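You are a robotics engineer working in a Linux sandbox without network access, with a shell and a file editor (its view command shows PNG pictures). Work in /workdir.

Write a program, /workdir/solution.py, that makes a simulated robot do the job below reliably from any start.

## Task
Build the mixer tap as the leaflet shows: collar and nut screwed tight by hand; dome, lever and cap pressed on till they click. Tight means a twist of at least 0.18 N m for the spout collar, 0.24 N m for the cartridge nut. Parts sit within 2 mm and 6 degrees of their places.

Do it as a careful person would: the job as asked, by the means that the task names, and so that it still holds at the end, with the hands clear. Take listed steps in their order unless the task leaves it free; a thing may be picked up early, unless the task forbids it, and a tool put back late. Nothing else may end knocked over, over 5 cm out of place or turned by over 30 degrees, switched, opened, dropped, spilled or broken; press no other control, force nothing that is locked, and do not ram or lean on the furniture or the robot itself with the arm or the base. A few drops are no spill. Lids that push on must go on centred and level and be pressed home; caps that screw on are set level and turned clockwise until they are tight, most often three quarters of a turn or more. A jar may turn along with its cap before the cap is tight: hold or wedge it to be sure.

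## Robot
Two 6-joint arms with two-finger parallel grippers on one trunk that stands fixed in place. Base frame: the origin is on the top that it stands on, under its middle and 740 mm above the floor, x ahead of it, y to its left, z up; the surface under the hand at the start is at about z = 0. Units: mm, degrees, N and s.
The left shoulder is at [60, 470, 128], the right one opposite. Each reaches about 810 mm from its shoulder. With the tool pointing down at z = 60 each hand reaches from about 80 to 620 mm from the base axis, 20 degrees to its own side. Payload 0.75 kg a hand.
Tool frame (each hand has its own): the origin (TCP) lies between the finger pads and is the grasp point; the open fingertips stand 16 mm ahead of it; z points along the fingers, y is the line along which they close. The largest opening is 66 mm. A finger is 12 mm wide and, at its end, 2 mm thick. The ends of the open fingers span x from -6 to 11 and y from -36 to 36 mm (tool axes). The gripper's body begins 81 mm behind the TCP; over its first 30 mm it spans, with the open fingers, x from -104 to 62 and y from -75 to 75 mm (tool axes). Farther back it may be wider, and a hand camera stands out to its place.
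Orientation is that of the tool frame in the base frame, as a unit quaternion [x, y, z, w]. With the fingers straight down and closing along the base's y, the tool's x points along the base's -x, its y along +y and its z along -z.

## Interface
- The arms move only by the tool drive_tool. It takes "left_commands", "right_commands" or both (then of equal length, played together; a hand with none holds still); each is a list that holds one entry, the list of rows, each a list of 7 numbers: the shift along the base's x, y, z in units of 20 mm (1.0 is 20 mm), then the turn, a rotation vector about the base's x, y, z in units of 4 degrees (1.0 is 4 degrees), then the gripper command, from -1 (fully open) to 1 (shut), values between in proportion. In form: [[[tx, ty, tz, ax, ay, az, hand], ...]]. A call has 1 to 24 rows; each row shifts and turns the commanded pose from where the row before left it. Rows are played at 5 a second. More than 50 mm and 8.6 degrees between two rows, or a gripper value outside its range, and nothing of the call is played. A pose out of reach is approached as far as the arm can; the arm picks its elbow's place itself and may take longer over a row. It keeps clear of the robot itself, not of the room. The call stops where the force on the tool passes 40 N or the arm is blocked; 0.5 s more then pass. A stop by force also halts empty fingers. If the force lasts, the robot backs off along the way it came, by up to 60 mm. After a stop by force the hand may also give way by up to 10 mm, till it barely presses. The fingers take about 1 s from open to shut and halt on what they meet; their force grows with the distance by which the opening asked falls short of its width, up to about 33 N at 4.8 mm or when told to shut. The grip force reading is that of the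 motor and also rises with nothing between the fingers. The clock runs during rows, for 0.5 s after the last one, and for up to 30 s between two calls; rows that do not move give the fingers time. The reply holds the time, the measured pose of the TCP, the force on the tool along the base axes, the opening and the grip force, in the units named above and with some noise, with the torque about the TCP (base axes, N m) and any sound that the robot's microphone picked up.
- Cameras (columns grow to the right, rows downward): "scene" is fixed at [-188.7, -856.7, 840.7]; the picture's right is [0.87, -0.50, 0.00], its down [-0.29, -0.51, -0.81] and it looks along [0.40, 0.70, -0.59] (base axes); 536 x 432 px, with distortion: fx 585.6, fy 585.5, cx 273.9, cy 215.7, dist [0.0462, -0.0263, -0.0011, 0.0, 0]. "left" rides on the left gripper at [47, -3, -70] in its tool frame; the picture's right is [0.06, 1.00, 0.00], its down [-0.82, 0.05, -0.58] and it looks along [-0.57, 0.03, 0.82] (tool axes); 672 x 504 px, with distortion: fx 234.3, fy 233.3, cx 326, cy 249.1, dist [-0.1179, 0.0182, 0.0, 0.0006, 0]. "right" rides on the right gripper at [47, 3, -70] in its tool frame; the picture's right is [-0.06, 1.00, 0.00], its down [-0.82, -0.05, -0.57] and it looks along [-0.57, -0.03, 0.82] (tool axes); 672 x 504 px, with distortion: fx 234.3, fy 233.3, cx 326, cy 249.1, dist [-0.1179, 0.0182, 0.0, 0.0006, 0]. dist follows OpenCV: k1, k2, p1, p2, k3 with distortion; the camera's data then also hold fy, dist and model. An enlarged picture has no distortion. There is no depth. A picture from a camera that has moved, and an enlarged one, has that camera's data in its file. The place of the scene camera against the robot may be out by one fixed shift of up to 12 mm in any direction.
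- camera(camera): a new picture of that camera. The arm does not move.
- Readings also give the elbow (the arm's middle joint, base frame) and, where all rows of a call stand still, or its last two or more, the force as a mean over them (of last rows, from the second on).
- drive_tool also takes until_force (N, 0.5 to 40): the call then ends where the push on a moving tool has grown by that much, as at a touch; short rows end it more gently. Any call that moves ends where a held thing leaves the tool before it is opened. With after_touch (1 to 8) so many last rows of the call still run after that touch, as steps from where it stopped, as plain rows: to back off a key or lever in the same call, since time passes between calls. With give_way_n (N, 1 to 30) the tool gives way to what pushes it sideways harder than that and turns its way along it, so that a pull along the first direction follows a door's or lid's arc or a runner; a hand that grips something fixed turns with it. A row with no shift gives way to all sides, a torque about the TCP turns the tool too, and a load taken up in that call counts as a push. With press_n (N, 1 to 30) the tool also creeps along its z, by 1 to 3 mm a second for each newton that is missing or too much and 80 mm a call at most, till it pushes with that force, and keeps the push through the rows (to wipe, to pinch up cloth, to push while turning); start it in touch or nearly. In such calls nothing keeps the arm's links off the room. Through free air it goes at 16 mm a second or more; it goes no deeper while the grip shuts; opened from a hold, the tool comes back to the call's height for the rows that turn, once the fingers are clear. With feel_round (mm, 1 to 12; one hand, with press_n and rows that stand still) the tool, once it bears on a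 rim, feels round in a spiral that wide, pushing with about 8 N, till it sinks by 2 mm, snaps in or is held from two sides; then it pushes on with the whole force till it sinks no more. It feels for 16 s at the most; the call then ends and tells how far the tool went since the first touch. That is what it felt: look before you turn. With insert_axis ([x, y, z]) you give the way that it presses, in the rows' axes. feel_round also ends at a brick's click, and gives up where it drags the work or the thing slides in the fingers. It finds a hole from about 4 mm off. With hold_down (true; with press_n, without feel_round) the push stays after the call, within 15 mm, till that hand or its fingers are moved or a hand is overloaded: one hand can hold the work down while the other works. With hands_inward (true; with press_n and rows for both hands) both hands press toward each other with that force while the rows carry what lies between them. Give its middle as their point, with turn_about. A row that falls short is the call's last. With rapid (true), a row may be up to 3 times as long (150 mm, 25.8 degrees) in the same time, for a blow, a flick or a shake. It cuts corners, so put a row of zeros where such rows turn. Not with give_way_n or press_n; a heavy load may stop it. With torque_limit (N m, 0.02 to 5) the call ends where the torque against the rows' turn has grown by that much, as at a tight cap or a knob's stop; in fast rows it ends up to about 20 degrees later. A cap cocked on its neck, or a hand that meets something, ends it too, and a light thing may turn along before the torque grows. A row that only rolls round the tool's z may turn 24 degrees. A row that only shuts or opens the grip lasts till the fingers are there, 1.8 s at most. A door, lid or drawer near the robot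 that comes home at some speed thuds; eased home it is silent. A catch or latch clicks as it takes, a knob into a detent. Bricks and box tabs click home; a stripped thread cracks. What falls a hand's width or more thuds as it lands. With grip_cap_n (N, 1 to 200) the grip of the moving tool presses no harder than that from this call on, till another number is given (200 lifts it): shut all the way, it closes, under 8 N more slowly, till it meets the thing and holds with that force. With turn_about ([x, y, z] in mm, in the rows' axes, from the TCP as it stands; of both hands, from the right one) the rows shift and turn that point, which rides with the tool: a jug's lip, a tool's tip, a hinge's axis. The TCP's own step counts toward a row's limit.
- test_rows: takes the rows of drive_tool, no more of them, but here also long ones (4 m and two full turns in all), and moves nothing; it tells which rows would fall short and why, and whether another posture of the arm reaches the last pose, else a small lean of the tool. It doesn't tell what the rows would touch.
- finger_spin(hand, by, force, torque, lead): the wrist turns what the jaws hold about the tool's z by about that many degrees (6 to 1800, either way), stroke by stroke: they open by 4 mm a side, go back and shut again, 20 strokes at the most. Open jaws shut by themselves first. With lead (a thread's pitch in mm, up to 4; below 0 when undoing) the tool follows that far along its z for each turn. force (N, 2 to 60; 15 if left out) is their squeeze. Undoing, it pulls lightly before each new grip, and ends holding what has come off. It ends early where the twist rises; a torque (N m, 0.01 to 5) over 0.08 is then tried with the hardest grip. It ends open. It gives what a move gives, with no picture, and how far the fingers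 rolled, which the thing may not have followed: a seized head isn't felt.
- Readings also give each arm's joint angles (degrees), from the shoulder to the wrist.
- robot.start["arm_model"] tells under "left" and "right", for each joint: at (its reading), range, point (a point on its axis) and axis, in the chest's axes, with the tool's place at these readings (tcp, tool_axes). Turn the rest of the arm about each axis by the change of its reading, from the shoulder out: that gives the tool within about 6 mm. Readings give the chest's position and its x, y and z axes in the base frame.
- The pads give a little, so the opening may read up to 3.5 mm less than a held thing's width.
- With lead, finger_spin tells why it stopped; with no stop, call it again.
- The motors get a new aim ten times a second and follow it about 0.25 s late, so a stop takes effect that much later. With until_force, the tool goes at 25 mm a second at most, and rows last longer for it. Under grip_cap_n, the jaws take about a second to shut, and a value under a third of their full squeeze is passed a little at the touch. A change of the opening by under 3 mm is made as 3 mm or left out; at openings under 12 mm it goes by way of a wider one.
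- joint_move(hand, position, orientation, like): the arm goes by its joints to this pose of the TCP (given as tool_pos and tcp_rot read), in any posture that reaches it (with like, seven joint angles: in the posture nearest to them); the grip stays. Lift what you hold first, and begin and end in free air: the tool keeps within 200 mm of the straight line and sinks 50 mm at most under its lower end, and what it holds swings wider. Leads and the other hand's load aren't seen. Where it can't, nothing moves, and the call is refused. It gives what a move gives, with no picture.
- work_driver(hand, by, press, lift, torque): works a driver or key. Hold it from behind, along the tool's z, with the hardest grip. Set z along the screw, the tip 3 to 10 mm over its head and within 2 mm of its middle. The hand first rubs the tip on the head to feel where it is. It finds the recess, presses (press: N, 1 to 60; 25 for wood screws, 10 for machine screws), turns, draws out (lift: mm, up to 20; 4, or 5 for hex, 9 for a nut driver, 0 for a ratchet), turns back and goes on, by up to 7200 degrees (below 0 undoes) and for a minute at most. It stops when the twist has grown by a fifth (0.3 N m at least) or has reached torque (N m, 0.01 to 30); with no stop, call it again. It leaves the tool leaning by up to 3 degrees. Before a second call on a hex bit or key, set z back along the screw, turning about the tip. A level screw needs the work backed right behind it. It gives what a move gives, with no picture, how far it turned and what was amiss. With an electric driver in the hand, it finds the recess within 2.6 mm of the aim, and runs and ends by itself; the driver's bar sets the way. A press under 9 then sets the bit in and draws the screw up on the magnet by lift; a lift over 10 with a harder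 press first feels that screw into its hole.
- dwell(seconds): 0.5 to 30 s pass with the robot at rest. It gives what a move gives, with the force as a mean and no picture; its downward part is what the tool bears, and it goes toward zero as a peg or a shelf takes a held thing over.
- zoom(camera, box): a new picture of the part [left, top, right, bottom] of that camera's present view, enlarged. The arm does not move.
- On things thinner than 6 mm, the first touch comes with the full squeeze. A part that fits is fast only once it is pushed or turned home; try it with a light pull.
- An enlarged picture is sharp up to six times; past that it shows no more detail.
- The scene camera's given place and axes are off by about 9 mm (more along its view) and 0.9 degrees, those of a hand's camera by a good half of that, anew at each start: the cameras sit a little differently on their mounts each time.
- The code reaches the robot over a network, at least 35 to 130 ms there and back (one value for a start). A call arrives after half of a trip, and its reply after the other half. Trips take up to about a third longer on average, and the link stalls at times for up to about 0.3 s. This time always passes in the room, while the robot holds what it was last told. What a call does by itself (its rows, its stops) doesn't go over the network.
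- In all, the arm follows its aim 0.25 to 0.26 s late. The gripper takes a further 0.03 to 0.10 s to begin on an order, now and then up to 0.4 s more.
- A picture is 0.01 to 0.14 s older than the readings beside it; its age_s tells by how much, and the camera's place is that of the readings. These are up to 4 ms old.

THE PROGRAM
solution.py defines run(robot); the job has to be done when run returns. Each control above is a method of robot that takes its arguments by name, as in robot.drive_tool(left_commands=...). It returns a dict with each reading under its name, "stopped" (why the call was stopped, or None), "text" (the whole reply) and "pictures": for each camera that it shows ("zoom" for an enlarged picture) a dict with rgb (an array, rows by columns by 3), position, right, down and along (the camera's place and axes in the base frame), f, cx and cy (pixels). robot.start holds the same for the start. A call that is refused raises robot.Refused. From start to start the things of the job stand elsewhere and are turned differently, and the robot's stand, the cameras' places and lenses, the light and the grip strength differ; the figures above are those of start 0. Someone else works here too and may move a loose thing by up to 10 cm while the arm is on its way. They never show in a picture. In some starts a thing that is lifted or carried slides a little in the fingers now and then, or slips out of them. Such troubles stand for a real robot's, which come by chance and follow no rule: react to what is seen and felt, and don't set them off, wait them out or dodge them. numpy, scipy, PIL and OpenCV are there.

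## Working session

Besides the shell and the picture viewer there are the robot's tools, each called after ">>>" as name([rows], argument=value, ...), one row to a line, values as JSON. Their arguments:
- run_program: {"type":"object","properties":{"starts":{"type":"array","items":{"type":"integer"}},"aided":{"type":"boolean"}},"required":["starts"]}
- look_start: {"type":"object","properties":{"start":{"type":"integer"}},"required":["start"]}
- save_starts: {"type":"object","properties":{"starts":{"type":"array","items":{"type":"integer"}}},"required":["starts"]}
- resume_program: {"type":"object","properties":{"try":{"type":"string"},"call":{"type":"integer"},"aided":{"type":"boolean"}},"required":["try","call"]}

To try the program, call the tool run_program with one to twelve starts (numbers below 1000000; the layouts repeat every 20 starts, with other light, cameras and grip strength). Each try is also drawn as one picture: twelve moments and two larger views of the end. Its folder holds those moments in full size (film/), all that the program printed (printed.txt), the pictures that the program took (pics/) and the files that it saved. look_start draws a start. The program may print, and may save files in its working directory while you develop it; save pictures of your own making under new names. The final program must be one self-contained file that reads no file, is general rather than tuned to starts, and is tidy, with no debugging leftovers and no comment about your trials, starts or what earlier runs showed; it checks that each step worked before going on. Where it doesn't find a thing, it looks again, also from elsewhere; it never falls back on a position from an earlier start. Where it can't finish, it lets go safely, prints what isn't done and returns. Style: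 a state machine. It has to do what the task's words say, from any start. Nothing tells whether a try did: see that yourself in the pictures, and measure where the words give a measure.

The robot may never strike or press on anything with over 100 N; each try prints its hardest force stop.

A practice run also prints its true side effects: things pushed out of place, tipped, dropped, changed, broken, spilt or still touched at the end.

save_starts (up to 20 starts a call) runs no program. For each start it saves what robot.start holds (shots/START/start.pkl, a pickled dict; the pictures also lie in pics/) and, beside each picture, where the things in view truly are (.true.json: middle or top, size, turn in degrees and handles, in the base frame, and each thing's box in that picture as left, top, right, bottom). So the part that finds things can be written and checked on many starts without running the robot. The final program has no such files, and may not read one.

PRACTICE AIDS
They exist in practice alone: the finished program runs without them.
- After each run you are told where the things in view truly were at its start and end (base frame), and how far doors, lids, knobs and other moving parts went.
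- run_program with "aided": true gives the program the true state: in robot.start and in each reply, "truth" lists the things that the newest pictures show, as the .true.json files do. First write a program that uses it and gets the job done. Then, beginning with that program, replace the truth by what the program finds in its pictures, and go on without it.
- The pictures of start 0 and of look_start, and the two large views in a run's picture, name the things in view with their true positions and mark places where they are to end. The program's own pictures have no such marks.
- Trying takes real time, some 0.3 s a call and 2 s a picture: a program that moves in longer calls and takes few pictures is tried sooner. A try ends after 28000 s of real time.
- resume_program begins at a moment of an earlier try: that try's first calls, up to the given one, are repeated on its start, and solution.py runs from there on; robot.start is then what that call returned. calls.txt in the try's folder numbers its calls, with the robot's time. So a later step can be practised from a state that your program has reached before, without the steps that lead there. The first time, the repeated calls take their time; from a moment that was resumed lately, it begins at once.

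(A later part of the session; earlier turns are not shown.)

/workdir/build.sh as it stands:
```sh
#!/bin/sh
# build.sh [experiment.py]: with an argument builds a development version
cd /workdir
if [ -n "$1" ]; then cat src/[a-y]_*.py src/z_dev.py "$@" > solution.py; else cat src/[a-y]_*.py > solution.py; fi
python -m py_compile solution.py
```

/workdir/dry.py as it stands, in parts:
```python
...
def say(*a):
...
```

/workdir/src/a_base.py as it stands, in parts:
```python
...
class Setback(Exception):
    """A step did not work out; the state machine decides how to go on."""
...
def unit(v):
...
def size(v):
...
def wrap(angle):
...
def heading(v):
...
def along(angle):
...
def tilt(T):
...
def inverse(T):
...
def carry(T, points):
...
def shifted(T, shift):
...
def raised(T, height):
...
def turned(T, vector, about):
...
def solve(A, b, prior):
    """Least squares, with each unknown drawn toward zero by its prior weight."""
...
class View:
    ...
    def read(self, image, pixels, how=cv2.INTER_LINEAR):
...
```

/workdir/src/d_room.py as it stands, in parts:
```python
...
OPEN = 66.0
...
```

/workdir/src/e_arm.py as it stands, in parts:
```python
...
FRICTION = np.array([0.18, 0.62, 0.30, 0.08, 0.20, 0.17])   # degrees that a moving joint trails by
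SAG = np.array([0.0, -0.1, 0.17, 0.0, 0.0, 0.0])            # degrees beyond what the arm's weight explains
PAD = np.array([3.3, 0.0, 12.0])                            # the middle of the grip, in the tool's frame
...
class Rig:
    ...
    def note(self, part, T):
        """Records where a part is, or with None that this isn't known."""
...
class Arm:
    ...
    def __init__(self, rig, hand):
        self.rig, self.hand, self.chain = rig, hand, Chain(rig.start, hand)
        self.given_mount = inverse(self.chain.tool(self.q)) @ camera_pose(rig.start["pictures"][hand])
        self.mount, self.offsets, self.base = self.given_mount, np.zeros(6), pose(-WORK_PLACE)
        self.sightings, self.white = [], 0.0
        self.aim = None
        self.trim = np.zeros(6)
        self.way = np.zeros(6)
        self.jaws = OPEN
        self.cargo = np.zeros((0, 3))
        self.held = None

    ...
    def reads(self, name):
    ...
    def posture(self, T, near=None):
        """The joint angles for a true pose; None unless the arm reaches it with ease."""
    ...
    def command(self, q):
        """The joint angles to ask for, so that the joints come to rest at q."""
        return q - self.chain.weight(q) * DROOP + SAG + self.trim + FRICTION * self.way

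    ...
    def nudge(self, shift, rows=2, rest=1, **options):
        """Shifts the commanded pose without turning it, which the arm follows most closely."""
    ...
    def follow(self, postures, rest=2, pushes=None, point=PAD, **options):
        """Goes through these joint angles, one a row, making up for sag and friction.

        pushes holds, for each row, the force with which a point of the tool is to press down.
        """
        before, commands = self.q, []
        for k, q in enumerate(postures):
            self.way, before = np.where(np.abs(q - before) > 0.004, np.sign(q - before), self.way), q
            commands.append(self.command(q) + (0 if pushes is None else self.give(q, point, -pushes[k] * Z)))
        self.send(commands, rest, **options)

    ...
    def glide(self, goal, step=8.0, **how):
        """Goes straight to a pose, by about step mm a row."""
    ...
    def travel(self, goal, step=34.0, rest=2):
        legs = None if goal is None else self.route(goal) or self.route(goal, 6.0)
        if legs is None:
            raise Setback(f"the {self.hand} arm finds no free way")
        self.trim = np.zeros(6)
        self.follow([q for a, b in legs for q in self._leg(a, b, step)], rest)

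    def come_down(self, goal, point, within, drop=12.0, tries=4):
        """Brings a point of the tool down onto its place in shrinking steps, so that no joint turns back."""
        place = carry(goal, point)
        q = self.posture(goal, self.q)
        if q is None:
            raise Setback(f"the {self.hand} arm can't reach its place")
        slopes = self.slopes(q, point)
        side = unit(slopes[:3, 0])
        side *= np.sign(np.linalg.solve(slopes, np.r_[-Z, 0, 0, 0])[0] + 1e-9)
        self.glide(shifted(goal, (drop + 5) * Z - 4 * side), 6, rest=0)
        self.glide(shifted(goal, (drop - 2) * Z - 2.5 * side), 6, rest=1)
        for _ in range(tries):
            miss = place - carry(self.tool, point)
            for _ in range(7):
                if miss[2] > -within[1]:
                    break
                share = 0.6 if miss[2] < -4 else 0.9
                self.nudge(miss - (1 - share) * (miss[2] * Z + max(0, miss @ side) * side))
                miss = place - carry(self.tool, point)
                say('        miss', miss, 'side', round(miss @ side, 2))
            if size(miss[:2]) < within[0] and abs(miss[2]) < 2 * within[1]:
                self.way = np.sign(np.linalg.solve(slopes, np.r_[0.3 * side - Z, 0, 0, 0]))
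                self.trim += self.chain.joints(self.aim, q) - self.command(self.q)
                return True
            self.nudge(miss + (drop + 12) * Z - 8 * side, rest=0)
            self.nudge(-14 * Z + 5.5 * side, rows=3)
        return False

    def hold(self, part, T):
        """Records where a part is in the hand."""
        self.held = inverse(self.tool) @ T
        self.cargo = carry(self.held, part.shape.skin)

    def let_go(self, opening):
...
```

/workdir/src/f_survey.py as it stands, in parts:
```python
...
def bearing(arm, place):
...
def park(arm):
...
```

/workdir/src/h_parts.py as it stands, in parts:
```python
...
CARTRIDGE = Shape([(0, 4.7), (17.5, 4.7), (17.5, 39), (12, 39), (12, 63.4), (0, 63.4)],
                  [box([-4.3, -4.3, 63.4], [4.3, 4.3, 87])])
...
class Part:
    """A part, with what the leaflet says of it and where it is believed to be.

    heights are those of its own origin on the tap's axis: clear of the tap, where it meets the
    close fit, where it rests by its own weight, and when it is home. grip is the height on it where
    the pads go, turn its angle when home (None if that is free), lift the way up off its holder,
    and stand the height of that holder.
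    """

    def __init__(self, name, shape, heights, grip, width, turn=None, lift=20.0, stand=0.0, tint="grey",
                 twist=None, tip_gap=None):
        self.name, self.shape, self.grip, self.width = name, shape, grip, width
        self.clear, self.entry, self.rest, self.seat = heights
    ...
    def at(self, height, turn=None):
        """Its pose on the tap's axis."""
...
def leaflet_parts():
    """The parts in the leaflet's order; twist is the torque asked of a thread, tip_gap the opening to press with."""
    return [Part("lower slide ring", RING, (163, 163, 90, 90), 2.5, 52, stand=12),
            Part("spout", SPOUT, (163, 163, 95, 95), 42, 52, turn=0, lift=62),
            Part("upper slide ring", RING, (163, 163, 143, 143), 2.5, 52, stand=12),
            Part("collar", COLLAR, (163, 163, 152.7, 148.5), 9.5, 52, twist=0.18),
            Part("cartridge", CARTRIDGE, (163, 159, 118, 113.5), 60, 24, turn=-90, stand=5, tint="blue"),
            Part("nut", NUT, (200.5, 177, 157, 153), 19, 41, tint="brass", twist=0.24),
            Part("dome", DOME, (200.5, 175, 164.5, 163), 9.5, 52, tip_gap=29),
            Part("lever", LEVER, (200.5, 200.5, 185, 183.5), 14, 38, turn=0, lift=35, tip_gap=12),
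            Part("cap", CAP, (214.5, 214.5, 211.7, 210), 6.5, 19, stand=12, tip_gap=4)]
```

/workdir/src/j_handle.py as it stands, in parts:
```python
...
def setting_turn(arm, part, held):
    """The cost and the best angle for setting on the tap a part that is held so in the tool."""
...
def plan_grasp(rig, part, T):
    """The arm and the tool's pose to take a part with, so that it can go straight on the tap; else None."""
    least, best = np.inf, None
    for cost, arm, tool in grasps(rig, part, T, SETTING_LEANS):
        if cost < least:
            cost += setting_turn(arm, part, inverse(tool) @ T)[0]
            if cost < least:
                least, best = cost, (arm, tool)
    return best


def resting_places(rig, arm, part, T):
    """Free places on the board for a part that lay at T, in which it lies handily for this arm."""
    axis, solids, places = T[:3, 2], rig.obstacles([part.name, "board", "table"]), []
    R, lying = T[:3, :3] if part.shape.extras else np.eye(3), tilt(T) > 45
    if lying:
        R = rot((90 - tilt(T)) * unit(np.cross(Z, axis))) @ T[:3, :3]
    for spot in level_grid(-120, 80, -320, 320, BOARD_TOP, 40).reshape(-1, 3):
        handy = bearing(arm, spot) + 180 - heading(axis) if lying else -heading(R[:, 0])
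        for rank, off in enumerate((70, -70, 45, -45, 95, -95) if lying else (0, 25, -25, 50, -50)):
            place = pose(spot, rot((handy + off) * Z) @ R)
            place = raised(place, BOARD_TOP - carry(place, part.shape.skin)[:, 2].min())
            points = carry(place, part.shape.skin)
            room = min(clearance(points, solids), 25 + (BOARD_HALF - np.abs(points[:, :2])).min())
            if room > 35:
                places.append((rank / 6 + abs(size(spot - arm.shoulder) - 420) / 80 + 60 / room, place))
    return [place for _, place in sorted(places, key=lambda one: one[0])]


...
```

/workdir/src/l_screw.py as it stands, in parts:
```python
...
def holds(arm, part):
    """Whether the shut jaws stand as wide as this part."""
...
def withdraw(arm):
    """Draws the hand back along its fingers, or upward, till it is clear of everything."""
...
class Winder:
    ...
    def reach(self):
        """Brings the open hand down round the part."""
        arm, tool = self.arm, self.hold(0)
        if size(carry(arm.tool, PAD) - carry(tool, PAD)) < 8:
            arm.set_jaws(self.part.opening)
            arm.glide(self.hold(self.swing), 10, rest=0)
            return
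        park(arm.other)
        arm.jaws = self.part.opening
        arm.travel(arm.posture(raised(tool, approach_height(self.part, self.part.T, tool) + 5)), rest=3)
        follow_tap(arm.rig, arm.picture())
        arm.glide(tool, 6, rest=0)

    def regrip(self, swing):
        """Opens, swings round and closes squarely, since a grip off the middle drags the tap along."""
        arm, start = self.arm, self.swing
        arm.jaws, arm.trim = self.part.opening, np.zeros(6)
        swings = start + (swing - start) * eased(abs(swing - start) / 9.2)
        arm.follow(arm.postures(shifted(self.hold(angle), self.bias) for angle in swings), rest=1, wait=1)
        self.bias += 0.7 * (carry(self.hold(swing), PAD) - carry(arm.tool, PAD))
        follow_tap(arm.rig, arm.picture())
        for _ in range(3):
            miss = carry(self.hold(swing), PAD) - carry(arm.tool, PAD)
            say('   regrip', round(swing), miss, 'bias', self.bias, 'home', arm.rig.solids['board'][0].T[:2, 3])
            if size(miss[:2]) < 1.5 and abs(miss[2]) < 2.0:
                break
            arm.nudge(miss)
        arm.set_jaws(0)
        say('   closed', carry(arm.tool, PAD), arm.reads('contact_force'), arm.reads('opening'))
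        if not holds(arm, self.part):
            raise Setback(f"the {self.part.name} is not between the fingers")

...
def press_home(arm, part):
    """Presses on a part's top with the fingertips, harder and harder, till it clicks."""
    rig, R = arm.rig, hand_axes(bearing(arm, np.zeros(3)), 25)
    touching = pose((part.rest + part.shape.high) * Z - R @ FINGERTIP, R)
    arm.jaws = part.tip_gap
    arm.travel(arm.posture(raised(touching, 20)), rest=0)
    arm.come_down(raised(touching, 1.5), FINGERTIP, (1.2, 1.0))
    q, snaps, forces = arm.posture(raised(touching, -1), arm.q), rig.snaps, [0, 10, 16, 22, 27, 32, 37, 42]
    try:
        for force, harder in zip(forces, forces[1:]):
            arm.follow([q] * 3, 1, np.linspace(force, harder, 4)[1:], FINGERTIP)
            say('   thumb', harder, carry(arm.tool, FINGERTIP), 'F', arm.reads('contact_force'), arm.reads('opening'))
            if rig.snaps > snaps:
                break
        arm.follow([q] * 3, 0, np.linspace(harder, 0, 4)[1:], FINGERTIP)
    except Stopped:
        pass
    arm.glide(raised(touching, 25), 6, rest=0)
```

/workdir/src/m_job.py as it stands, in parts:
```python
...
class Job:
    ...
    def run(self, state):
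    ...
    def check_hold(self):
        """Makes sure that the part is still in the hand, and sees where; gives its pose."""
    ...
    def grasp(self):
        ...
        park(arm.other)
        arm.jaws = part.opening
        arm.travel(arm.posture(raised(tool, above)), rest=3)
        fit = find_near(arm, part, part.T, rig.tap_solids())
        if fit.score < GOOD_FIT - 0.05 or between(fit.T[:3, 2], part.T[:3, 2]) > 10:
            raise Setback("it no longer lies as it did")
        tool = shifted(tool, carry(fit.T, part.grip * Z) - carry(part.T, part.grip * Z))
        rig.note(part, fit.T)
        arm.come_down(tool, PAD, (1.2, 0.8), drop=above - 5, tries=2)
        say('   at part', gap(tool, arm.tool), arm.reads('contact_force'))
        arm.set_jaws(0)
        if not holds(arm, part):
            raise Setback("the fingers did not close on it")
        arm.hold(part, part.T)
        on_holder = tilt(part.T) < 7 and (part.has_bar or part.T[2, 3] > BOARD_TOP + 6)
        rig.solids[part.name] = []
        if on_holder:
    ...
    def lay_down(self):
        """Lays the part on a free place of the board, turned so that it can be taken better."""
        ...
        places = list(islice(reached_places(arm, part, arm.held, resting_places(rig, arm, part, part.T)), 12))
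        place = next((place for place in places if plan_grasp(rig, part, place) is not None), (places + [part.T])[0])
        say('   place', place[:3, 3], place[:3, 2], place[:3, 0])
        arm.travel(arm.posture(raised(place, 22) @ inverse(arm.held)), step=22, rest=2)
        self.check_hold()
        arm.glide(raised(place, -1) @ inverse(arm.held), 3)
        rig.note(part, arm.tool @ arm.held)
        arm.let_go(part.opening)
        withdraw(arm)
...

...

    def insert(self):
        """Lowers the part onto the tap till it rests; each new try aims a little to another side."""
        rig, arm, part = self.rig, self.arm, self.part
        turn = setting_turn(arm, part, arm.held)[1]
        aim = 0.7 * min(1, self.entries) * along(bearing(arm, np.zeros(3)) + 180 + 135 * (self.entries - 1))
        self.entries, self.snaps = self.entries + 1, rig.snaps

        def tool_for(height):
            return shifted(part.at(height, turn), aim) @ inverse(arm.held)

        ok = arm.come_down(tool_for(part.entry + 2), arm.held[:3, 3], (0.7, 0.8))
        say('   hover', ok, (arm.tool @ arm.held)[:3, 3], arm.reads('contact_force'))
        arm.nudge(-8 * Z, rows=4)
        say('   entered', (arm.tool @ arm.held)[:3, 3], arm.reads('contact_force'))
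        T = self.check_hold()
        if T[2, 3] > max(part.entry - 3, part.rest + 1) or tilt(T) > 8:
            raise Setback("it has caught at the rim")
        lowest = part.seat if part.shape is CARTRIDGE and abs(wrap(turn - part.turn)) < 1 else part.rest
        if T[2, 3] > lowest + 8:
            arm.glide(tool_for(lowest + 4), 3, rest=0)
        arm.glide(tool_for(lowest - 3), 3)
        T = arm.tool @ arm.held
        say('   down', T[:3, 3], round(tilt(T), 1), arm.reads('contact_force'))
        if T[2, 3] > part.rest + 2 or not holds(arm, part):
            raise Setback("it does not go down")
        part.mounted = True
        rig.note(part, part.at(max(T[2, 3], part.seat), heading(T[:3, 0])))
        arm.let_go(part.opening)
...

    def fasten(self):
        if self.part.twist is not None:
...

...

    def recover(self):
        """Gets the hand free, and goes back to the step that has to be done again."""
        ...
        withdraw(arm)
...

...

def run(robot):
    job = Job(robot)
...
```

```bash
cd /workdir && python - <<'EOF'
import re
def sub(f, a, b, n=1):
    s=open(f).read(); assert s.count(a)>=1, (f,a); open(f,'w').write(s.replace(a,b) if n==0 else s.replace(a,b,n))
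f='src/e_arm.py'
sub(f,"        self.trim = np.zeros(6)\n        self.way = np.zeros(6)","        self.way = np.zeros(6)")
sub(f,"+ SAG + self.trim + FRICTION","+ SAG + FRICTION")
sub(f,"        self.trim = np.zeros(6)\n        self.follow([q for a","        self.follow([q for a")
sub(f,'''        for k, q in enumerate(postures):
            self.way, before = np.where(np.abs(q - before) > 0.004, np.sign(q - before), self.way), q
            commands.append(self.command(q) + (0 if pushes is None else self.give(q, point, -pushes[k] * Z)))
''','''        for q, push in zip(postures, np.zeros(len(postures)) if pushes is None else pushes):
            give = self.give(q, point, -push * Z)
            self.way = np.where(np.abs(give) > 0.02, np.sign(give), self.way)
            self.way, before = np.where(np.abs(q - before) > 0.004, np.sign(q - before), self.way), q
            commands.append(self.command(q) + give)
''')
s=open(f).read()
a=s.index("    def come_down("); b=s.index("    def hold(self, part, T):")
s=s[:a]+'''    def come_down(self, goal, point, within, drop=12.0, tries=5):
        """Brings a point of the tool down onto its place in shrinking steps, so that no joint turns back.

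        It may miss by within along the arm, and by twice that to the side, where the arm gives easily.
        """
        place = carry(goal, point)
        q = self.posture(goal, self.q)
        if q is None:
            raise Setback(f"the {self.hand} arm can't reach its place")
        slopes = self.slopes(q, point)
        side = unit(slopes[:3, 0])
        side *= np.sign(np.linalg.solve(slopes, np.r_[-Z, 0, 0, 0])[0] + 1e-9)
        self.glide(shifted(goal, (drop + 5) * Z - 4 * side), 6, rest=0)
        self.glide(shifted(goal, (drop - 2) * Z - 2.5 * side), 6, rest=1)
        for attempt in range(tries):
            miss = place - carry(self.tool, point)
            if attempt:
                self.nudge(miss + (drop + 12) * Z - 8 * side, rest=0)
                self.nudge(-14 * Z + 5.5 * side, rows=3)
                miss = place - carry(self.tool, point)
            for _ in range(7):
                if miss[2] > -0.8:
                    break
                share = 0.6 if miss[2] < -4 else 0.9
                self.nudge(miss - (1 - share) * (miss[2] * Z + max(0, miss @ side) * side))
                miss = place - carry(self.tool, point)
                say('        miss', miss, 'side', round(miss @ side, 2))
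            if size((miss - miss @ side * side / 2)[:2]) < within and abs(miss[2]) < 2:
                return True
        return False

    def sink(self, point, height):
        """Lowers a point of the tool to a height, or till it bears on something."""
        load, lead = self.reads("contact_force")[2], 0.0
        while lead < (4 if self.reads("contact_force")[2] > load + 3 else 14):
            before = carry(self.tool, point)[2]
            if before < height + 0.8:
                break
            step = np.clip(before - height, 2.5, 4.5)
            self.nudge(-step * Z)
            lead = max(0, lead + step - before + carry(self.tool, point)[2])
            say('        sink', carry(self.tool, point), round(lead, 1), self.reads('contact_force'))

'''+s[b:]
open(f,'w').write(s)
f='src/l_screw.py'
sub(f,"        arm.jaws, arm.trim = self.part.opening, np.zeros(6)\n","        arm.jaws = self.part.opening\n")
sub(f,"FINGERTIP, (1.2, 1.0))","FINGERTIP, 1.0)")
f='src/h_parts.py'
sub(f,"(163, 163, 90, 90)","(163, 163, 98, 90)")
sub(f,"(163, 163, 143, 143)","(163, 163, 151, 143)")
sub(f,"where it rests by its own weight, and when it is home.","where the hand leaves it, and when it is home.")
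f='src/j_handle.py'
sub(f,"if room > 35:","if room > 20:")
sub(f,'''            cost += setting_turn(arm, part, inverse(tool) @ T)[0]
''','''            held = inverse(tool) @ T
            cost += setting_turn(arm, part, held)[0]
            if cost < least:
                cost += min(4, max(setting_turn(arm, part, turned(held, sag * Y, PAD))[0] for sag in (-6, 6)) / 3)
''')
f='src/m_job.py'
sub(f,"PAD, (1.2, 0.8), drop=above - 5, tries=2)","PAD, 1.2, drop=above - 5, tries=2)")
s=open(f).read()
a=s.index("    def insert(self):"); b=s.index("    def fasten(self):")
s=s[:a]+'''    def insert(self):
        """Lowers the part onto the tap. It is aimed a little short, since the hand gives outward when it bears."""
        rig, arm, part = self.rig, self.arm, self.part
        turn, point = setting_turn(arm, part, arm.held)[1], arm.held[:3, 3]
        aim = -(0.6, 1.1, 0.1)[self.entries % 3] * along(bearing(arm, np.zeros(3)))
        self.entries, self.snaps = self.entries + 1, rig.snaps
        if not arm.come_down(shifted(part.at(part.entry + 2.5, turn), aim) @ inverse(arm.held), point, 0.7):
            raise Setback("the hand does not settle over the tap")
        say('   hover', (arm.tool @ arm.held)[:3, 3], arm.reads('contact_force'))
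        arm.sink(point, max(part.entry - 6, part.rest - 1.5))
        T = self.check_hold()
        if T[2, 3] > max(part.entry - 3.5, part.rest + 1.5) or tilt(T) > 8:
            raise Setback("it has caught at the rim")
        lowest = part.seat if part.shape is CARTRIDGE and abs(wrap(turn - part.turn)) < 1 else part.rest
        if T[2, 3] > lowest + 14:
            arm.glide(part.at(lowest + 6, turn) @ inverse(arm.held), 3)
        arm.sink(arm.held[:3, 3], lowest - 1.5)
        T = arm.tool @ arm.held
        say('   down', T[:3, 3], round(tilt(T), 1), arm.reads('contact_force'))
        if T[2, 3] > part.rest + 2.5 or not holds(arm, part):
            raise Setback("it does not go down")
        part.mounted = True
        rig.note(part, part.at(max(T[2, 3], part.seat), heading(T[:3, 0])))
        arm.let_go(part.opening)
        return self.fasten

'''+s[b:]
s=s.replace('''        place = next((place for place in places if plan_grasp(rig, part, place) is not None), (places + [part.T])[0])
''','''        if not places:
            raise Setback("there is no place to lay it down")
        place = next((place for place in places if plan_grasp(rig, part, place) is not None), places[0])
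''')
s=s.replace('''        arm.glide(raised(place, -1) @ inverse(arm.held), 3)
''','''        arm.glide(raised(place, 5) @ inverse(arm.held), 3)
        arm.sink(arm.held[:3, 3], place[2, 3] - 0.5)
''')
a=s.index("    def recover(self):"); b=s.index("def run(robot):")
s=s[:a]+'''    def lift_off(self):
        """Raises the part in the hand clear of the tap, if it is over it."""
        T = self.arm.tool @ self.arm.held
        if size(T[:2, 3]) < 15 and T[2, 3] < self.part.clear + 8:
            self.arm.glide(raised(self.arm.tool, self.part.clear + 14 - T[2, 3]), 4)

    def recover(self):
        """Gets the hand free, and goes back to the step that has to be done again."""
        rig, arm, part = self.rig, self.arm, self.part
        if "board" not in rig.solids:
            return self.survey
        if arm.held is not None and holds(arm, part):
            self.lift_off()
            self.check_hold()
            return self.bring
        if arm.held is not None:
            rig.note(part, None)
        arm.let_go(max(arm.jaws, part.opening))
        withdraw(arm)
        if part.mounted:
            return self.fasten
        return self.scan if part.T is None else self.examine

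    def give_up(self):
        """Puts down what is in the hand, on a free place or else where it is, and takes the hands away."""
        arm = self.arm
        if arm.held is not None and holds(arm, self.part):
            try:
                self.lift_off()
                self.lay_down()
            except Setback:
                arm.sink(PAD, 0)
        arm.let_go(OPEN)
        withdraw(arm)
        return self.finish() if "board" in self.rig.solids else None

    def finish(self):
        for arm in sorted(self.rig.arms, key=is_parked):
            park(arm)
        return None


'''+s[b:]
open(f,'w').write(s)
EOF
grep -n "trim" src/*.py; sed -n 30,130p src/a_base.py; cat exp/full.py; cat dry.py
```

```text
def size(v):
    return float(np.linalg.norm(v))


def wrap(angle):
    return (angle + 180.0) % 360.0 - 180.0


def heading(v):
    return float(np.degrees(np.arctan2(v[1], v[0])))


def along(angle):
    return np.array([np.cos(np.radians(angle)), np.sin(np.radians(angle)), 0.0])


def between(a, b):
    return float(np.degrees(np.arccos(np.clip(unit(a) @ unit(b), -1, 1))))


def tilt(T):
    return between(T[:3, 2], Z)


def rot(vector):
    return cv2.Rodrigues(np.radians(np.asarray(vector, float)))[0]


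def rotvec(R):
    skew = np.array([R[2, 1] - R[1, 2], R[0, 2] - R[2, 0], R[1, 0] - R[0, 1]]) / 2
    if np.trace(R) < -0.99:
        return np.degrees(cv2.Rodrigues(np.ascontiguousarray(R))[0].ravel())
    return unit(skew) * np.degrees(np.arctan2(size(skew), (np.trace(R) - 1) / 2))


def squared_up(M):
    u, _, vt = np.linalg.svd(M)
    return u @ vt


def quaternion_matrix(quaternion):
    v, w = np.array(quaternion[:3], float), quaternion[3]
    return rot(unit(v) * 2 * np.degrees(np.arctan2(size(v), w)))


def pose(place=(0, 0, 0), R=np.eye(3)):
    T = np.eye(4)
    T[:3, :3], T[:3, 3] = R, place
    return T


def inverse(T):
    return pose(-T[:3, :3].T @ T[:3, 3], T[:3, :3].T)


def carry(T, points):
    return np.asarray(points, float) @ T[:3, :3].T + T[:3, 3]


def gap(goal, now):
    """The shift and the turn that take one pose to another."""
    return np.r_[goal[:3, 3] - now[:3, 3], rotvec(goal[:3, :3] @ now[:3, :3].T)]


def moved(T, step):
    return pose(T[:3, 3] + step[:3], rot(step[3:]) @ T[:3, :3])


def shifted(T, shift):
    return pose(T[:3, 3] + shift, T[:3, :3])


def raised(T, height):
    return shifted(T, height * Z)


def turned(T, vector, about):
    R = rot(vector)
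    return pose(about + R @ (T[:3, 3] - about), R @ T[:3, :3])


def hand_axes(yaw, lean):
    """Tool axes with level jaws, the fingers leaning from straight down toward the heading yaw."""
    return rot(yaw * Z) @ rot(-lean * Y) @ np.diag([-1.0, 1.0, -1.0])


def solve(A, b, prior):
    """Least squares, with each unknown drawn toward zero by its prior weight."""
    return np.linalg.solve(A.T @ A + np.diag(np.square(prior) * np.ones(A.shape[1])), A.T @ b)


def linearised(function, x):
    """A function's values at x, and their slopes."""
    now = function(x)
    return now, np.stack([(function(x + 1e-3 * e) - now) * 1e3 for e in np.eye(len(x))], 1)


def descend(misses, prior, softness):
    """Finds the unknowns that make the misses small; misses beyond the softness count for less."""

"""dev: kinematic dry run of the whole job on a layout; perception is faked from runs 027/028"""
import os
os.chdir('/tmp'); exec(open('/workdir/data.py').read()); exec(open('/workdir/src/z_dev.py').read()); os.chdir('/workdir')
class Dry:
    class Refused(Exception): pass
    def __init__(s,start): s.start=start; s.log=[('',{},{})]; s.time=0; s.n0=0
    def drive_tool(s,**kw):
        rig=s.job.rig; s.r=dict(rig.reading); s.r['stopped']=None; s.r['text']=''
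        for arm in rig.arms:
            rows=kw.get(arm.hand+'_commands')
            if rows:
                s.time+=len(rows[0])/5+.5; q=arm.q; c=arm.chain.joints(arm.aim,q); c=wrap(c+[0,0,0,180,-2*c[4],180] if c[4]<0 else c)
                for _ in range(4): q=q+c-arm.command(q)
                T=arm.chain.tool(q); h=arm.hand; j=np.zeros(7); j[JOINTS]=q
                s.r[h+'_joint angles']=list(j); s.r[h+'_tool_pos']=list(T[:3,3]); s.r[h+'_opening']=arm.jaws or s.job.part.width-1
                if arm.jaws==s.job.part.tip_gap: s.r['text']='snap'
        s.r['time_s']=round(s.time); s.log.append(('',{},{})); return s.r
class F:
    def __init__(s,shape,views,guess,*a,**k): s.T=guess; s.score=.6; s.count=100
def pic(arm,*a): return None
Fit=F; Arm.picture=pic; Arm.close_up=pic; checkpoint=lambda *a:None; follow_tap=lambda *a:True; keyed=lambda T,v:T; fit_anew=lambda part,views,T,s=():F(0,0,T); say_part=lambda *a:None
def _screw(s): s.regrip(s.half); s.turn(-2*s.half); out.append(f'half{s.half}')
Winder.screw=_screw
_ov=overview
def overview(rig,sw):
    v=_ov(rig,sw); out.append(f'views{len(v)}'); return v
def say(*a):
    t=' '.join(map(str,a))
    if VERB: print(t)
    if a[0]=='   plan': out.append(f'{job.part.name[:4]} {a[1][0]}{a[3]}/{a[5]}'+(f'^{a[7][2]-job.part.grip:.0f}' if a[7][2]-job.part.grip>.1 else ''))
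    if a[0]=='   setting': out.append(f'c{a[1]}')
    if a[0]=='   place': out.append(f'LAY{a[1][:2].round()}')
VERB=sys.argv[1]=='-v'
for s in map(int,sys.argv[1+VERB:]):
    L=layout(s); prep(L); d=pickle.load(open(L['dir']+'/ck_seen.pkl','rb')); robot=Dry(d['start']); job=robot.job=Job(robot); rig=job.rig; rig.reading=d['reading']; out=[]; t0=time.time()
    rig.solids={k:[Solid(*x) for x in v] for k,v in d['solids'].items()}
    for a,x in zip(rig.arms,d['arms']): a.__dict__.update(x)
    def find_parts(rig,*a):
        rig.solids['leaflet']=[find_leaflet(L['over'])]; c=pickle.load(open(f'/tmp/cand{s}.pkl','rb')); P=pickle.load(open(f'/tmp/pin{s}.pkl','rb'))
        rig.solids['nest']=[box([-56,-186,0],[-4,-134,24])]
        for p in rig.parts:
            T=P.get(p.name,c[p.name][1]); t=thing(L,p.name)[0]
            if p.shape is RING or p.shape is CAP: T=pose([*T[:2,3],24.5])
            if p.name=='spout': T=pose([120,T[1,3],12.6],rot(-1.7*Y))
            if p.name=='lever' or p.name=='cartridge' and tilt(T)<20: T=T@pose(R=rot(wrap(t['yaw']+90*(p.name=='lever')-heading(T[:3,0]))*Z))
            rig.note(p,T)
    if os.environ.get("DBG"): exec(open(os.environ["DBG"]).read()); continue
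    job.run(job.scan); print(s,f'{robot.time:.0f}s cpu{time.time()-t0:.0f}',' '.join(out),flush=True)
```

```bash
cd /workdir && export OMP_NUM_THREADS=1 OPENBLAS_NUM_THREADS=1; ls /tmp/cand*.pkl | wc -l; (timeout 500 python dry.py 11 16 2>&1 | tail -8 > /tmp/d1.txt &  timeout 500 python dry.py 5 18 2>&1 | tail -8 > /tmp/d2.txt; wait); cat /tmp/d1.txt /tmp/d2.txt; ls exp; cat exp/full.py
```

```text
20
The tap is built.
11 500s cpu124 views10 lowe l-75/25 c0.1 spou l-60/31 c0.1 uppe l-90/25 c0.1 coll l-104/25 c0.1 half58 cart r58/28 c0.2 nut r13/26 c0.1 half58 dome r39/27 c0.0 leve r-40/38 c2.4 cap r-15/25 c0.2
The tap is built.
16 496s cpu121 views10 lowe l15/25 c0.0 spou l-60/31 c0.0 uppe l-90/25 c0.0 coll l-119/25 c0.1 half58 cart r66/34 c0.2 nut r36/26 c0.2 half58 dome r5/24 c0.1 leve r33/28 c0.4 cap r90/25 c0.3
The tap is built.
5 564s cpu118 views10 lowe l15/35 c0.2 spou l-60/41 c0.2 uppe l15/35 c0.1 coll r123/15 c0.0 half58 cart r2/14 cinf LAY[  80. -320.] cart r-123/50 c2.5 nut r39/21 c0.0 half58 dome r52/13 c0.1 leve r40/18 c0.2 cap r45/15 c0.3
The tap is built.
18 501s cpu125 views10 lowe l15/25 c0.1 spou l-60/31 c0.1 uppe l15/25 c0.1 coll l-118/25 c0.1 half58 cart r60/17 c2.0 nut r7/26 c0.1 half58 dome r48/23 c0.1 leve r33/28 c0.4 cap r90/25 c0.2
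common.py
e1.py
e10.py
e11.py
e12.py
e2.py
e3.py
e4.py
e5.py
e6.py
e7.py
e8.py
e9.py
full.py
```

```bash
cd /workdir && echo "MOST_SETBACKS = 5" > exp/full.py && ./build.sh exp/full.py
```

```text
(no output)
```

>>> run_program(starts=[0,2,3,5,6,7,11,12], aided=true)

```text
start 0: the program ran to its end; ended at 1705 s after 699 calls; force stops 0; side effects: none; picture: runs/030_start0/film.png
truly, at the start (base frame, mm): slide ring middle [470.0, 255.0, 27.0], turned 180.0 degrees; tap spout middle [416.0, 155.0, 52.0], turned -90.0 degrees; slide ring middle [380.0, 255.0, 27.0], turned 180.0 degrees; tap cartridge middle [479.0, -133.0, 54.0], turned 5.0 degrees; spout collar middle [261.0, 224.0, 19.0], turned 115.0 degrees; cartridge nut middle [420.0, -175.0, 23.0], turned -90.0 degrees; dome cover middle [488.0, -208.0, 22.0], turned -101.0 degrees; tap lever middle [447.0, -275.0, 32.0], turned -90.0 degrees; lever cap middle [330.0, -265.0, 26.0], turned -90.0 degrees; tap body middle [370.0, -15.0, 87.0], turned -90.0 degrees; tap parts board middle [370.0, -15.0, 31.0], turned -90.0 degrees; mixer tap leaflet middle [672.0, -90.0, 133.0], turned -93.0 degrees
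truly, at the end (base frame, mm): slide ring middle [375.0, 28.0, 93.0], turned -131.0 degrees; tap spout middle [408.0, -39.0, 136.0], turned 27.0 degrees; slide ring middle [375.0, 28.0, 146.0], turned 64.0 degrees; tap cartridge middle [479.0, -132.0, 54.0], turned 5.0 degrees; spout collar middle [375.0, 28.0, 156.0], turned -109.0 degrees; cartridge nut middle [420.0, -175.0, 23.0], turned -90.0 degrees; dome cover middle [488.0, -208.0, 22.0], turned -101.0 degrees; tap lever middle [447.0, -275.0, 31.0], turned -90.0 degrees; lever cap middle [330.0, -265.0, 26.0], turned -90.0 degrees; tap body middle [375.0, 28.0, 87.0], turned 37.0 degrees; tap parts board middle [370.0, -15.0, 31.0], turned -90.0 degrees; orange t-shirt middle [672.0, -434.0, 44.0], its own corners (two of the hem, then the upper outer ends) [[680.0, -527.0, 3.0], [654.0, -423.0, 2.0], [801.0, -514.0, 12.0], [613.0, -502.0, 1.0]], the middle of its top edge [704.0, -323.0, 5.0], 12% lying open
spout, grasp: the right arm stopped: stopped in row 12 (right hand): the held thing left the tool; the commanded pose is now the measured one
collar, grasp: it no longer lies as it did
collar, examine: it is not where it was seen
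collar, screw: the collar is not between the fingers
collar, screw: the collar is not between the fingers
collar, screw: the collar is not between the fingers
Not done: collar, cartridge, nut, dome, lever, cap

start 2: the program ran to its end; ended at 969 s after 430 calls; force stops 0; side effects: none; picture: runs/030_start2/film.png
truly, at the start (base frame, mm): slide ring middle [470.0, 255.0, 27.0], turned 180.0 degrees; tap spout middle [416.0, 155.0, 52.0], turned -90.0 degrees; slide ring middle [380.0, 255.0, 27.0], turned 180.0 degrees; tap cartridge middle [521.0, 68.0, 54.0], turned 40.0 degrees; spout collar middle [205.0, 202.0, 17.0], turned -40.0 degrees; cartridge nut middle [420.0, -211.0, 23.0], turned 131.0 degrees; dome cover middle [528.0, -195.0, 22.0], turned -160.0 degrees; tap lever middle [447.0, -275.0, 32.0], turned -90.0 degrees; lever cap middle [330.0, -265.0, 26.0], turned -90.0 degrees; tap body middle [370.0, -15.0, 87.0], turned -90.0 degrees; tap parts board middle [370.0, -15.0, 31.0], turned -90.0 degrees; mixer tap leaflet middle [690.0, -10.0, 133.0], turned -88.0 degrees
truly, at the end (base frame, mm): slide ring middle [368.0, -12.0, 93.0], turned -67.0 degrees; tap spout middle [443.0, -6.0, 136.0], turned 94.0 degrees; slide ring middle [369.0, -12.0, 146.0], turned -108.0 degrees; tap cartridge middle [292.0, 176.0, 54.0], turned 0.0 degrees; spout collar middle [369.0, -12.0, 156.0], turned -92.0 degrees; cartridge nut middle [420.0, -211.0, 23.0], turned 131.0 degrees; dome cover middle [528.0, -195.0, 22.0], turned -159.0 degrees; tap lever middle [447.0, -275.0, 31.0], turned -90.0 degrees; lever cap middle [330.0, -265.0, 26.0], turned -90.0 degrees; tap body middle [369.0, -12.0, 87.0], turned 97.0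 degrees; tap parts board middle [370.0, -15.0, 31.0], turned -90.0 degrees; orange t-shirt middle [672.0, -434.0, 44.0], its own corners (two of the hem, then the upper outer ends) [[680.0, -527.0, 3.0], [654.0, -423.0, 2.0], [801.0, -514.0, 12.0], [613.0, -502.0, 1.0]], the middle of its top edge [704.0, -323.0, 5.0], 12% lying open
collar, bring: the left arm stopped: stopped in row 15 (left hand): the held thing left the tool; the commanded pose is now the measured one
cartridge, insert: it has caught at the rim
cartridge, insert: it has caught at the rim
cartridge, insert: it has caught at the rim
cartridge, insert: it has caught at the rim
cartridge, insert: it has caught at the rim
Not done: cartridge, nut, dome, lever, cap

start 3: the program ran to its end; ended at 854 s after 407 calls; force stops 0; side effects: none; picture: runs/030_start3/film.png
truly, at the start (base frame, mm): slide ring middle [470.0, 205.0, 27.0], turned 180.0 degrees; tap spout middle [416.0, 105.0, 52.0], turned -90.0 degrees; slide ring middle [380.0, 205.0, 27.0], turned 180.0 degrees; tap cartridge middle [516.0, -16.0, 54.0], turned 54.0 degrees; spout collar middle [260.0, 177.0, 19.0], turned -70.0 degrees; cartridge nut middle [420.0, -225.0, 23.0], turned -90.0 degrees; dome cover middle [535.0, -211.0, 21.0], turned 164.0 degrees; tap lever middle [447.0, -325.0, 32.0], turned -90.0 degrees; lever cap middle [330.0, -315.0, 26.0], turned -90.0 degrees; tap body middle [370.0, -65.0, 87.0], turned -90.0 degrees; tap parts board middle [370.0, -65.0, 31.0], turned -90.0 degrees; mixer tap leaflet middle [680.0, -92.0, 133.0], turned -91.0 degrees
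truly, at the end (base frame, mm): slide ring middle [368.0, -69.0, 93.0], turned 108.0 degrees; tap spout middle [294.0, -64.0, 136.0], turned -94.0 degrees; slide ring middle [367.0, -69.0, 146.0], turned 86.0 degrees; tap cartridge middle [367.0, -68.0, 161.0], turned -107.0 degrees; spout collar middle [368.0, -69.0, 156.0], turned -81.0 degrees; cartridge nut middle [420.0, -225.0, 23.0], turned -90.0 degrees; dome cover middle [536.0, -212.0, 20.0], turned 165.0 degrees; tap lever middle [447.0, -325.0, 31.0], turned -90.0 degrees; lever cap middle [330.0, -315.0, 26.0], turned -90.0 degrees; tap body middle [368.0, -69.0, 87.0], turned -91.0 degrees; tap parts board middle [370.0, -65.0, 31.0], turned -90.0 degrees
cartridge, insert: it does not go down
cartridge, insert: it has caught at the rim
cartridge, key: the cartridge's pins do not find their holes
cartridge, key: the cartridge's pins do not find their holes
cartridge, key: the cartridge's pins do not find their holes
Not done: cartridge, nut, dome, lever, cap

start 5: the program ran to its end; ended at 989 s after 474 calls; force stops 0; side effects: none; picture: runs/030_start5/film.png
truly, at the start (base frame, mm): slide ring middle [470.0, 205.0, 27.0], turned 180.0 degrees; tap spout middle [416.0, 105.0, 52.0], turned -90.0 degrees; slide ring middle [380.0, 205.0, 27.0], turned 180.0 degrees; tap cartridge middle [596.0, -263.0, 17.0], turned 91.0 degrees; spout collar middle [170.0, 71.0, 7.0], turned -57.0 degrees; cartridge nut middle [510.0, -129.0, 23.0], turned -177.0 degrees; dome cover middle [399.0, -193.0, 22.0], turned -83.0 degrees; tap lever middle [447.0, -325.0, 32.0], turned -90.0 degrees; lever cap middle [330.0, -315.0, 26.0], turned -90.0 degrees; tap body middle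 [370.0, -65.0, 87.0], turned -90.0 degrees; tap parts board middle [370.0, -65.0, 31.0], turned -90.0 degrees; mixer tap leaflet middle [694.0, 30.0, 133.0], turned -96.0 degrees
truly, at the end (base frame, mm): slide ring middle [368.0, -71.0, 93.0], turned 108.0 degrees; tap spout middle [293.0, -66.0, 136.0], turned -95.0 degrees; slide ring middle [367.0, -71.0, 146.0], turned 83.0 degrees; tap cartridge middle [367.0, -71.0, 161.0], turned -110.0 degrees; spout collar middle [367.0, -71.0, 156.0], turned -120.0 degrees; cartridge nut middle [510.0, -129.0, 23.0], turned -177.0 degrees; dome cover middle [399.0, -193.0, 22.0], turned -83.0 degrees; tap lever middle [447.0, -325.0, 31.0], turned -90.0 degrees; lever cap middle [330.0, -315.0, 26.0], turned -90.0 degrees; tap body middle [367.0, -71.0, 87.0], turned -91.0 degrees; tap parts board middle [370.0, -65.0, 31.0], turned -90.0 degrees
cartridge, insert: it does not go down
cartridge, insert: it does not go down
cartridge, insert: it does not go down
cartridge, insert: it does not go down
cartridge, key: the cartridge's pins do not find their holes
Not done: cartridge, nut, dome, lever, cap

start 6: the program ran to its end; ended at 1220 s after 510 calls; force stops 0; side effects: none; picture: runs/030_start6/film.png
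truly, at the start (base frame, mm): slide ring middle [470.0, 255.0, 27.0], turned 180.0 degrees; tap spout middle [416.0, 155.0, 52.0], turned -90.0 degrees; slide ring middle [380.0, 255.0, 27.0], turned 180.0 degrees; tap cartridge middle [340.0, -175.0, 56.0], turned -90.0 degrees; spout collar middle [199.0, 218.0, 15.0], turned 134.0 degrees; cartridge nut middle [523.0, -108.0, 23.0], turned -40.0 degrees; dome cover middle [432.0, -190.0, 22.0], turned 135.0 degrees; tap lever middle [447.0, -275.0, 32.0], turned -90.0 degrees; lever cap middle [330.0, -265.0, 26.0], turned -90.0 degrees; tap body middle [370.0, -15.0, 87.0], turned -90.0 degrees; tap parts board middle [370.0, -15.0, 31.0], turned -90.0 degrees; mixer tap leaflet middle [670.0, 0.0, 133.0], turned -89.0 degrees
truly, at the end (base frame, mm): slide ring middle [365.0, -19.0, 93.0], turned 63.0 degrees; tap spout middle [314.0, 36.0, 136.0], turned -137.0 degrees; slide ring middle [365.0, -18.0, 146.0], turned 43.0 degrees; tap cartridge middle [365.0, -18.0, 157.0], turned -134.0 degrees; spout collar middle [365.0, -18.0, 156.0], turned -160.0 degrees; cartridge nut middle [365.0, -18.0, 164.0], turned 63.0 degrees; dome cover middle [432.0, -190.0, 22.0], turned 135.0 degrees; tap lever middle [447.0, -275.0, 31.0], turned -90.0 degrees; lever cap middle [330.0, -265.0, 26.0], turned -90.0 degrees; tap body middle [365.0, -18.0, 87.0], turned -134.0 degrees; tap parts board middle [370.0, -15.0, 31.0], turned -90.0 degrees; mixer tap leaflet middle [670.0, 0.0, 133.0], turned -89.0 degrees
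spout, examine: it is not where it was seen
nut, screw: the nut is not between the fingers
nut, screw: the right arm can't reach along its way
nut, screw: the right arm can't reach along its way
nut, screw: the right arm can't reach along its way
nut, screw: the right arm can't reach along its way
Not done: nut, dome, lever, cap

start 7: the program ran to its end; ended at 779 s after 352 calls; force stops 0; side effects: none; picture: runs/030_start7/film.png
truly, at the start (base frame, mm): slide ring middle [470.0, 255.0, 27.0], turned 180.0 degrees; tap spout middle [416.0, 155.0, 52.0], turned -90.0 degrees; slide ring middle [380.0, 255.0, 27.0], turned 180.0 degrees; tap cartridge middle [585.0, -49.0, 35.0], turned 137.0 degrees; spout collar middle [212.0, 221.0, 19.0], turned 177.0 degrees; cartridge nut middle [391.0, -165.0, 23.0], turned 39.0 degrees; dome cover middle [535.0, -162.0, 21.0], turned -111.0 degrees; tap lever middle [447.0, -275.0, 32.0], turned -90.0 degrees; lever cap middle [330.0, -265.0, 26.0], turned -90.0 degrees; tap body middle [370.0, -15.0, 87.0], turned -90.0 degrees; tap parts board middle [370.0, -15.0, 31.0], turned -90.0 degrees; mixer tap leaflet middle [693.0, -27.0, 133.0], turned -89.0 degrees
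truly, at the end (base frame, mm): slide ring middle [395.0, 30.0, 93.0], turned 61.0 degrees; tap spout middle [348.0, 88.0, 136.0], turned -140.0 degrees; slide ring middle [395.0, 31.0, 146.0], turned 39.0 degrees; tap cartridge middle [585.0, -49.0, 35.0], turned 137.0 degrees; spout collar middle [395.0, 31.0, 156.0], turned 76.0 degrees; cartridge nut middle [391.0, -165.0, 23.0], turned 39.0 degrees; dome cover middle [536.0, -162.0, 20.0], turned -111.0 degrees; tap lever middle [447.0, -275.0, 32.0], turned -90.0 degrees; lever cap middle [330.0, -265.0, 26.0], turned -90.0 degrees; tap body middle [395.0, 31.0, 87.0], turned -137.0 degrees; tap parts board middle [370.0, -15.0, 31.0], turned -90.0 degrees; orange t-shirt middle [672.0, -434.0, 44.0], its own corners (two of the hem, then the upper outer ends) [[680.0, -527.0, 3.0], [654.0, -423.0, 2.0], [801.0, -514.0, 12.0], [613.0, -502.0, 1.0]], the middle of its top edge [704.0, -323.0, 5.0], 12% lying open
collar, screw: the collar is not between the fingers
collar, screw: the collar is not between the fingers
collar, screw: the collar is not between the fingers
collar, screw: the collar is not between the fingers
collar, screw: the collar is not between the fingers
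Not done: collar, cartridge, nut, dome, lever, cap

start 11: the program ran to its end; ended at 862 s after 389 calls; force stops 0; side effects: none; picture: runs/030_start11/film.png
truly, at the start (base frame, mm): slide ring middle [470.0, 255.0, 27.0], turned 180.0 degrees; tap spout middle [416.0, 155.0, 52.0], turned -90.0 degrees; slide ring middle [380.0, 255.0, 27.0], turned 180.0 degrees; tap cartridge middle [340.0, -175.0, 56.0], turned -90.0 degrees; spout collar middle [285.0, 258.0, 19.0], turned 78.0 degrees; cartridge nut middle [469.0, -146.0, 23.0], turned 95.0 degrees; dome cover middle [525.0, -44.0, 22.0], turned 72.0 degrees; tap lever middle [601.0, -277.0, 11.0], turned 104.0 degrees; lever cap middle [330.0, -265.0, 26.0], turned -90.0 degrees; tap body middle [370.0, -15.0, 87.0], turned -90.0 degrees; tap parts board middle [370.0, -15.0, 31.0], turned -90.0 degrees; mixer tap leaflet middle [687.0, -1.0, 133.0], turned -88.0 degrees
truly, at the end (base frame, mm): slide ring middle [369.0, -16.0, 93.0], turned -171.0 degrees; tap spout middle [294.0, -11.0, 136.0], turned -94.0 degrees; slide ring middle [368.0, -16.0, 146.0], turned 176.0 degrees; tap cartridge middle [449.0, -341.0, 54.0], turned 2.0 degrees; spout collar middle [368.0, -16.0, 156.0], turned 139.0 degrees; cartridge nut middle [468.0, -145.0, 23.0], turned 95.0 degrees; dome cover middle [524.0, -43.0, 22.0], turned 72.0 degrees; tap lever middle [601.0, -277.0, 11.0], turned 104.0 degrees; lever cap middle [330.0, -265.0, 26.0], turned -90.0 degrees; tap body middle [368.0, -16.0, 87.0], turned -90.0 degrees; tap parts board middle [369.0, -15.0, 31.0], turned -90.0 degrees
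cartridge, insert: it does not go down
cartridge, insert: it does not go down
cartridge, insert: it does not go down
cartridge, insert: it has caught at the rim
cartridge, insert: it has caught at the rim
Not done: cartridge, nut, dome, lever, cap

start 12: the program ran to its end; ended at 608 s after 198 calls; force stops 0; side effects: none; picture: runs/030_start12/film.png
truly, at the start (base frame, mm): slide ring middle [470.0, 255.0, 27.0], turned 180.0 degrees; tap spout middle [416.0, 155.0, 52.0], turned -90.0 degrees; slide ring middle [380.0, 255.0, 27.0], turned 180.0 degrees; tap cartridge middle [362.0, -212.0, 54.0], turned -148.0 degrees; spout collar middle [203.0, 148.0, 17.0], turned 13.0 degrees; cartridge nut middle [496.0, -92.0, 23.0], turned -19.0 degrees; dome cover middle [543.0, -208.0, 18.0], turned 159.0 degrees; tap lever middle [447.0, -275.0, 32.0], turned -90.0 degrees; lever cap middle [330.0, -265.0, 26.0], turned -90.0 degrees; tap body middle [370.0, -15.0, 87.0], turned -90.0 degrees; tap parts board middle [370.0, -15.0, 31.0], turned -90.0 degrees; mixer tap leaflet middle [690.0, -15.0, 133.0], turned -90.0 degrees
truly, at the end (base frame, mm): slide ring middle [370.0, -16.0, 93.0], turned 111.0 degrees; tap spout middle [414.0, 155.0, 72.0], turned -90.0 degrees; slide ring middle [380.0, 255.0, 27.0], turned 180.0 degrees; tap cartridge middle [362.0, -212.0, 54.0], turned -148.0 degrees; spout collar middle [203.0, 148.0, 17.0], turned 13.0 degrees; cartridge nut middle [496.0, -92.0, 23.0], turned -19.0 degrees; dome cover middle [543.0, -208.0, 18.0], turned 159.0 degrees; tap lever middle [447.0, -275.0, 32.0], turned -90.0 degrees; lever cap middle [330.0, -265.0, 26.0], turned -90.0 degrees; tap body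 middle [370.0, -15.0, 87.0], turned -90.0 degrees; tap parts board middle [370.0, -15.0, 31.0], turned -90.0 degrees; orange t-shirt middle [672.0, -434.0, 44.0], its own corners (two of the hem, then the upper outer ends) [[680.0, -527.0, 3.0], [654.0, -423.0, 2.0], [801.0, -514.0, 12.0], [613.0, -502.0, 1.0]], the middle of its top edge [704.0, -323.0, 5.0], 12% lying open
spout, grasp: the left arm stopped: stopped in row 14 (left hand): the held thing left the tool; the commanded pose is now the measured one
spout, choose: it was not found
spout, choose: it was not found
spout, examine: it is not where it was seen
spout, choose: it was not found
Not done: spout, upper slide ring, collar, cartridge, nut, dome, lever, cap
```

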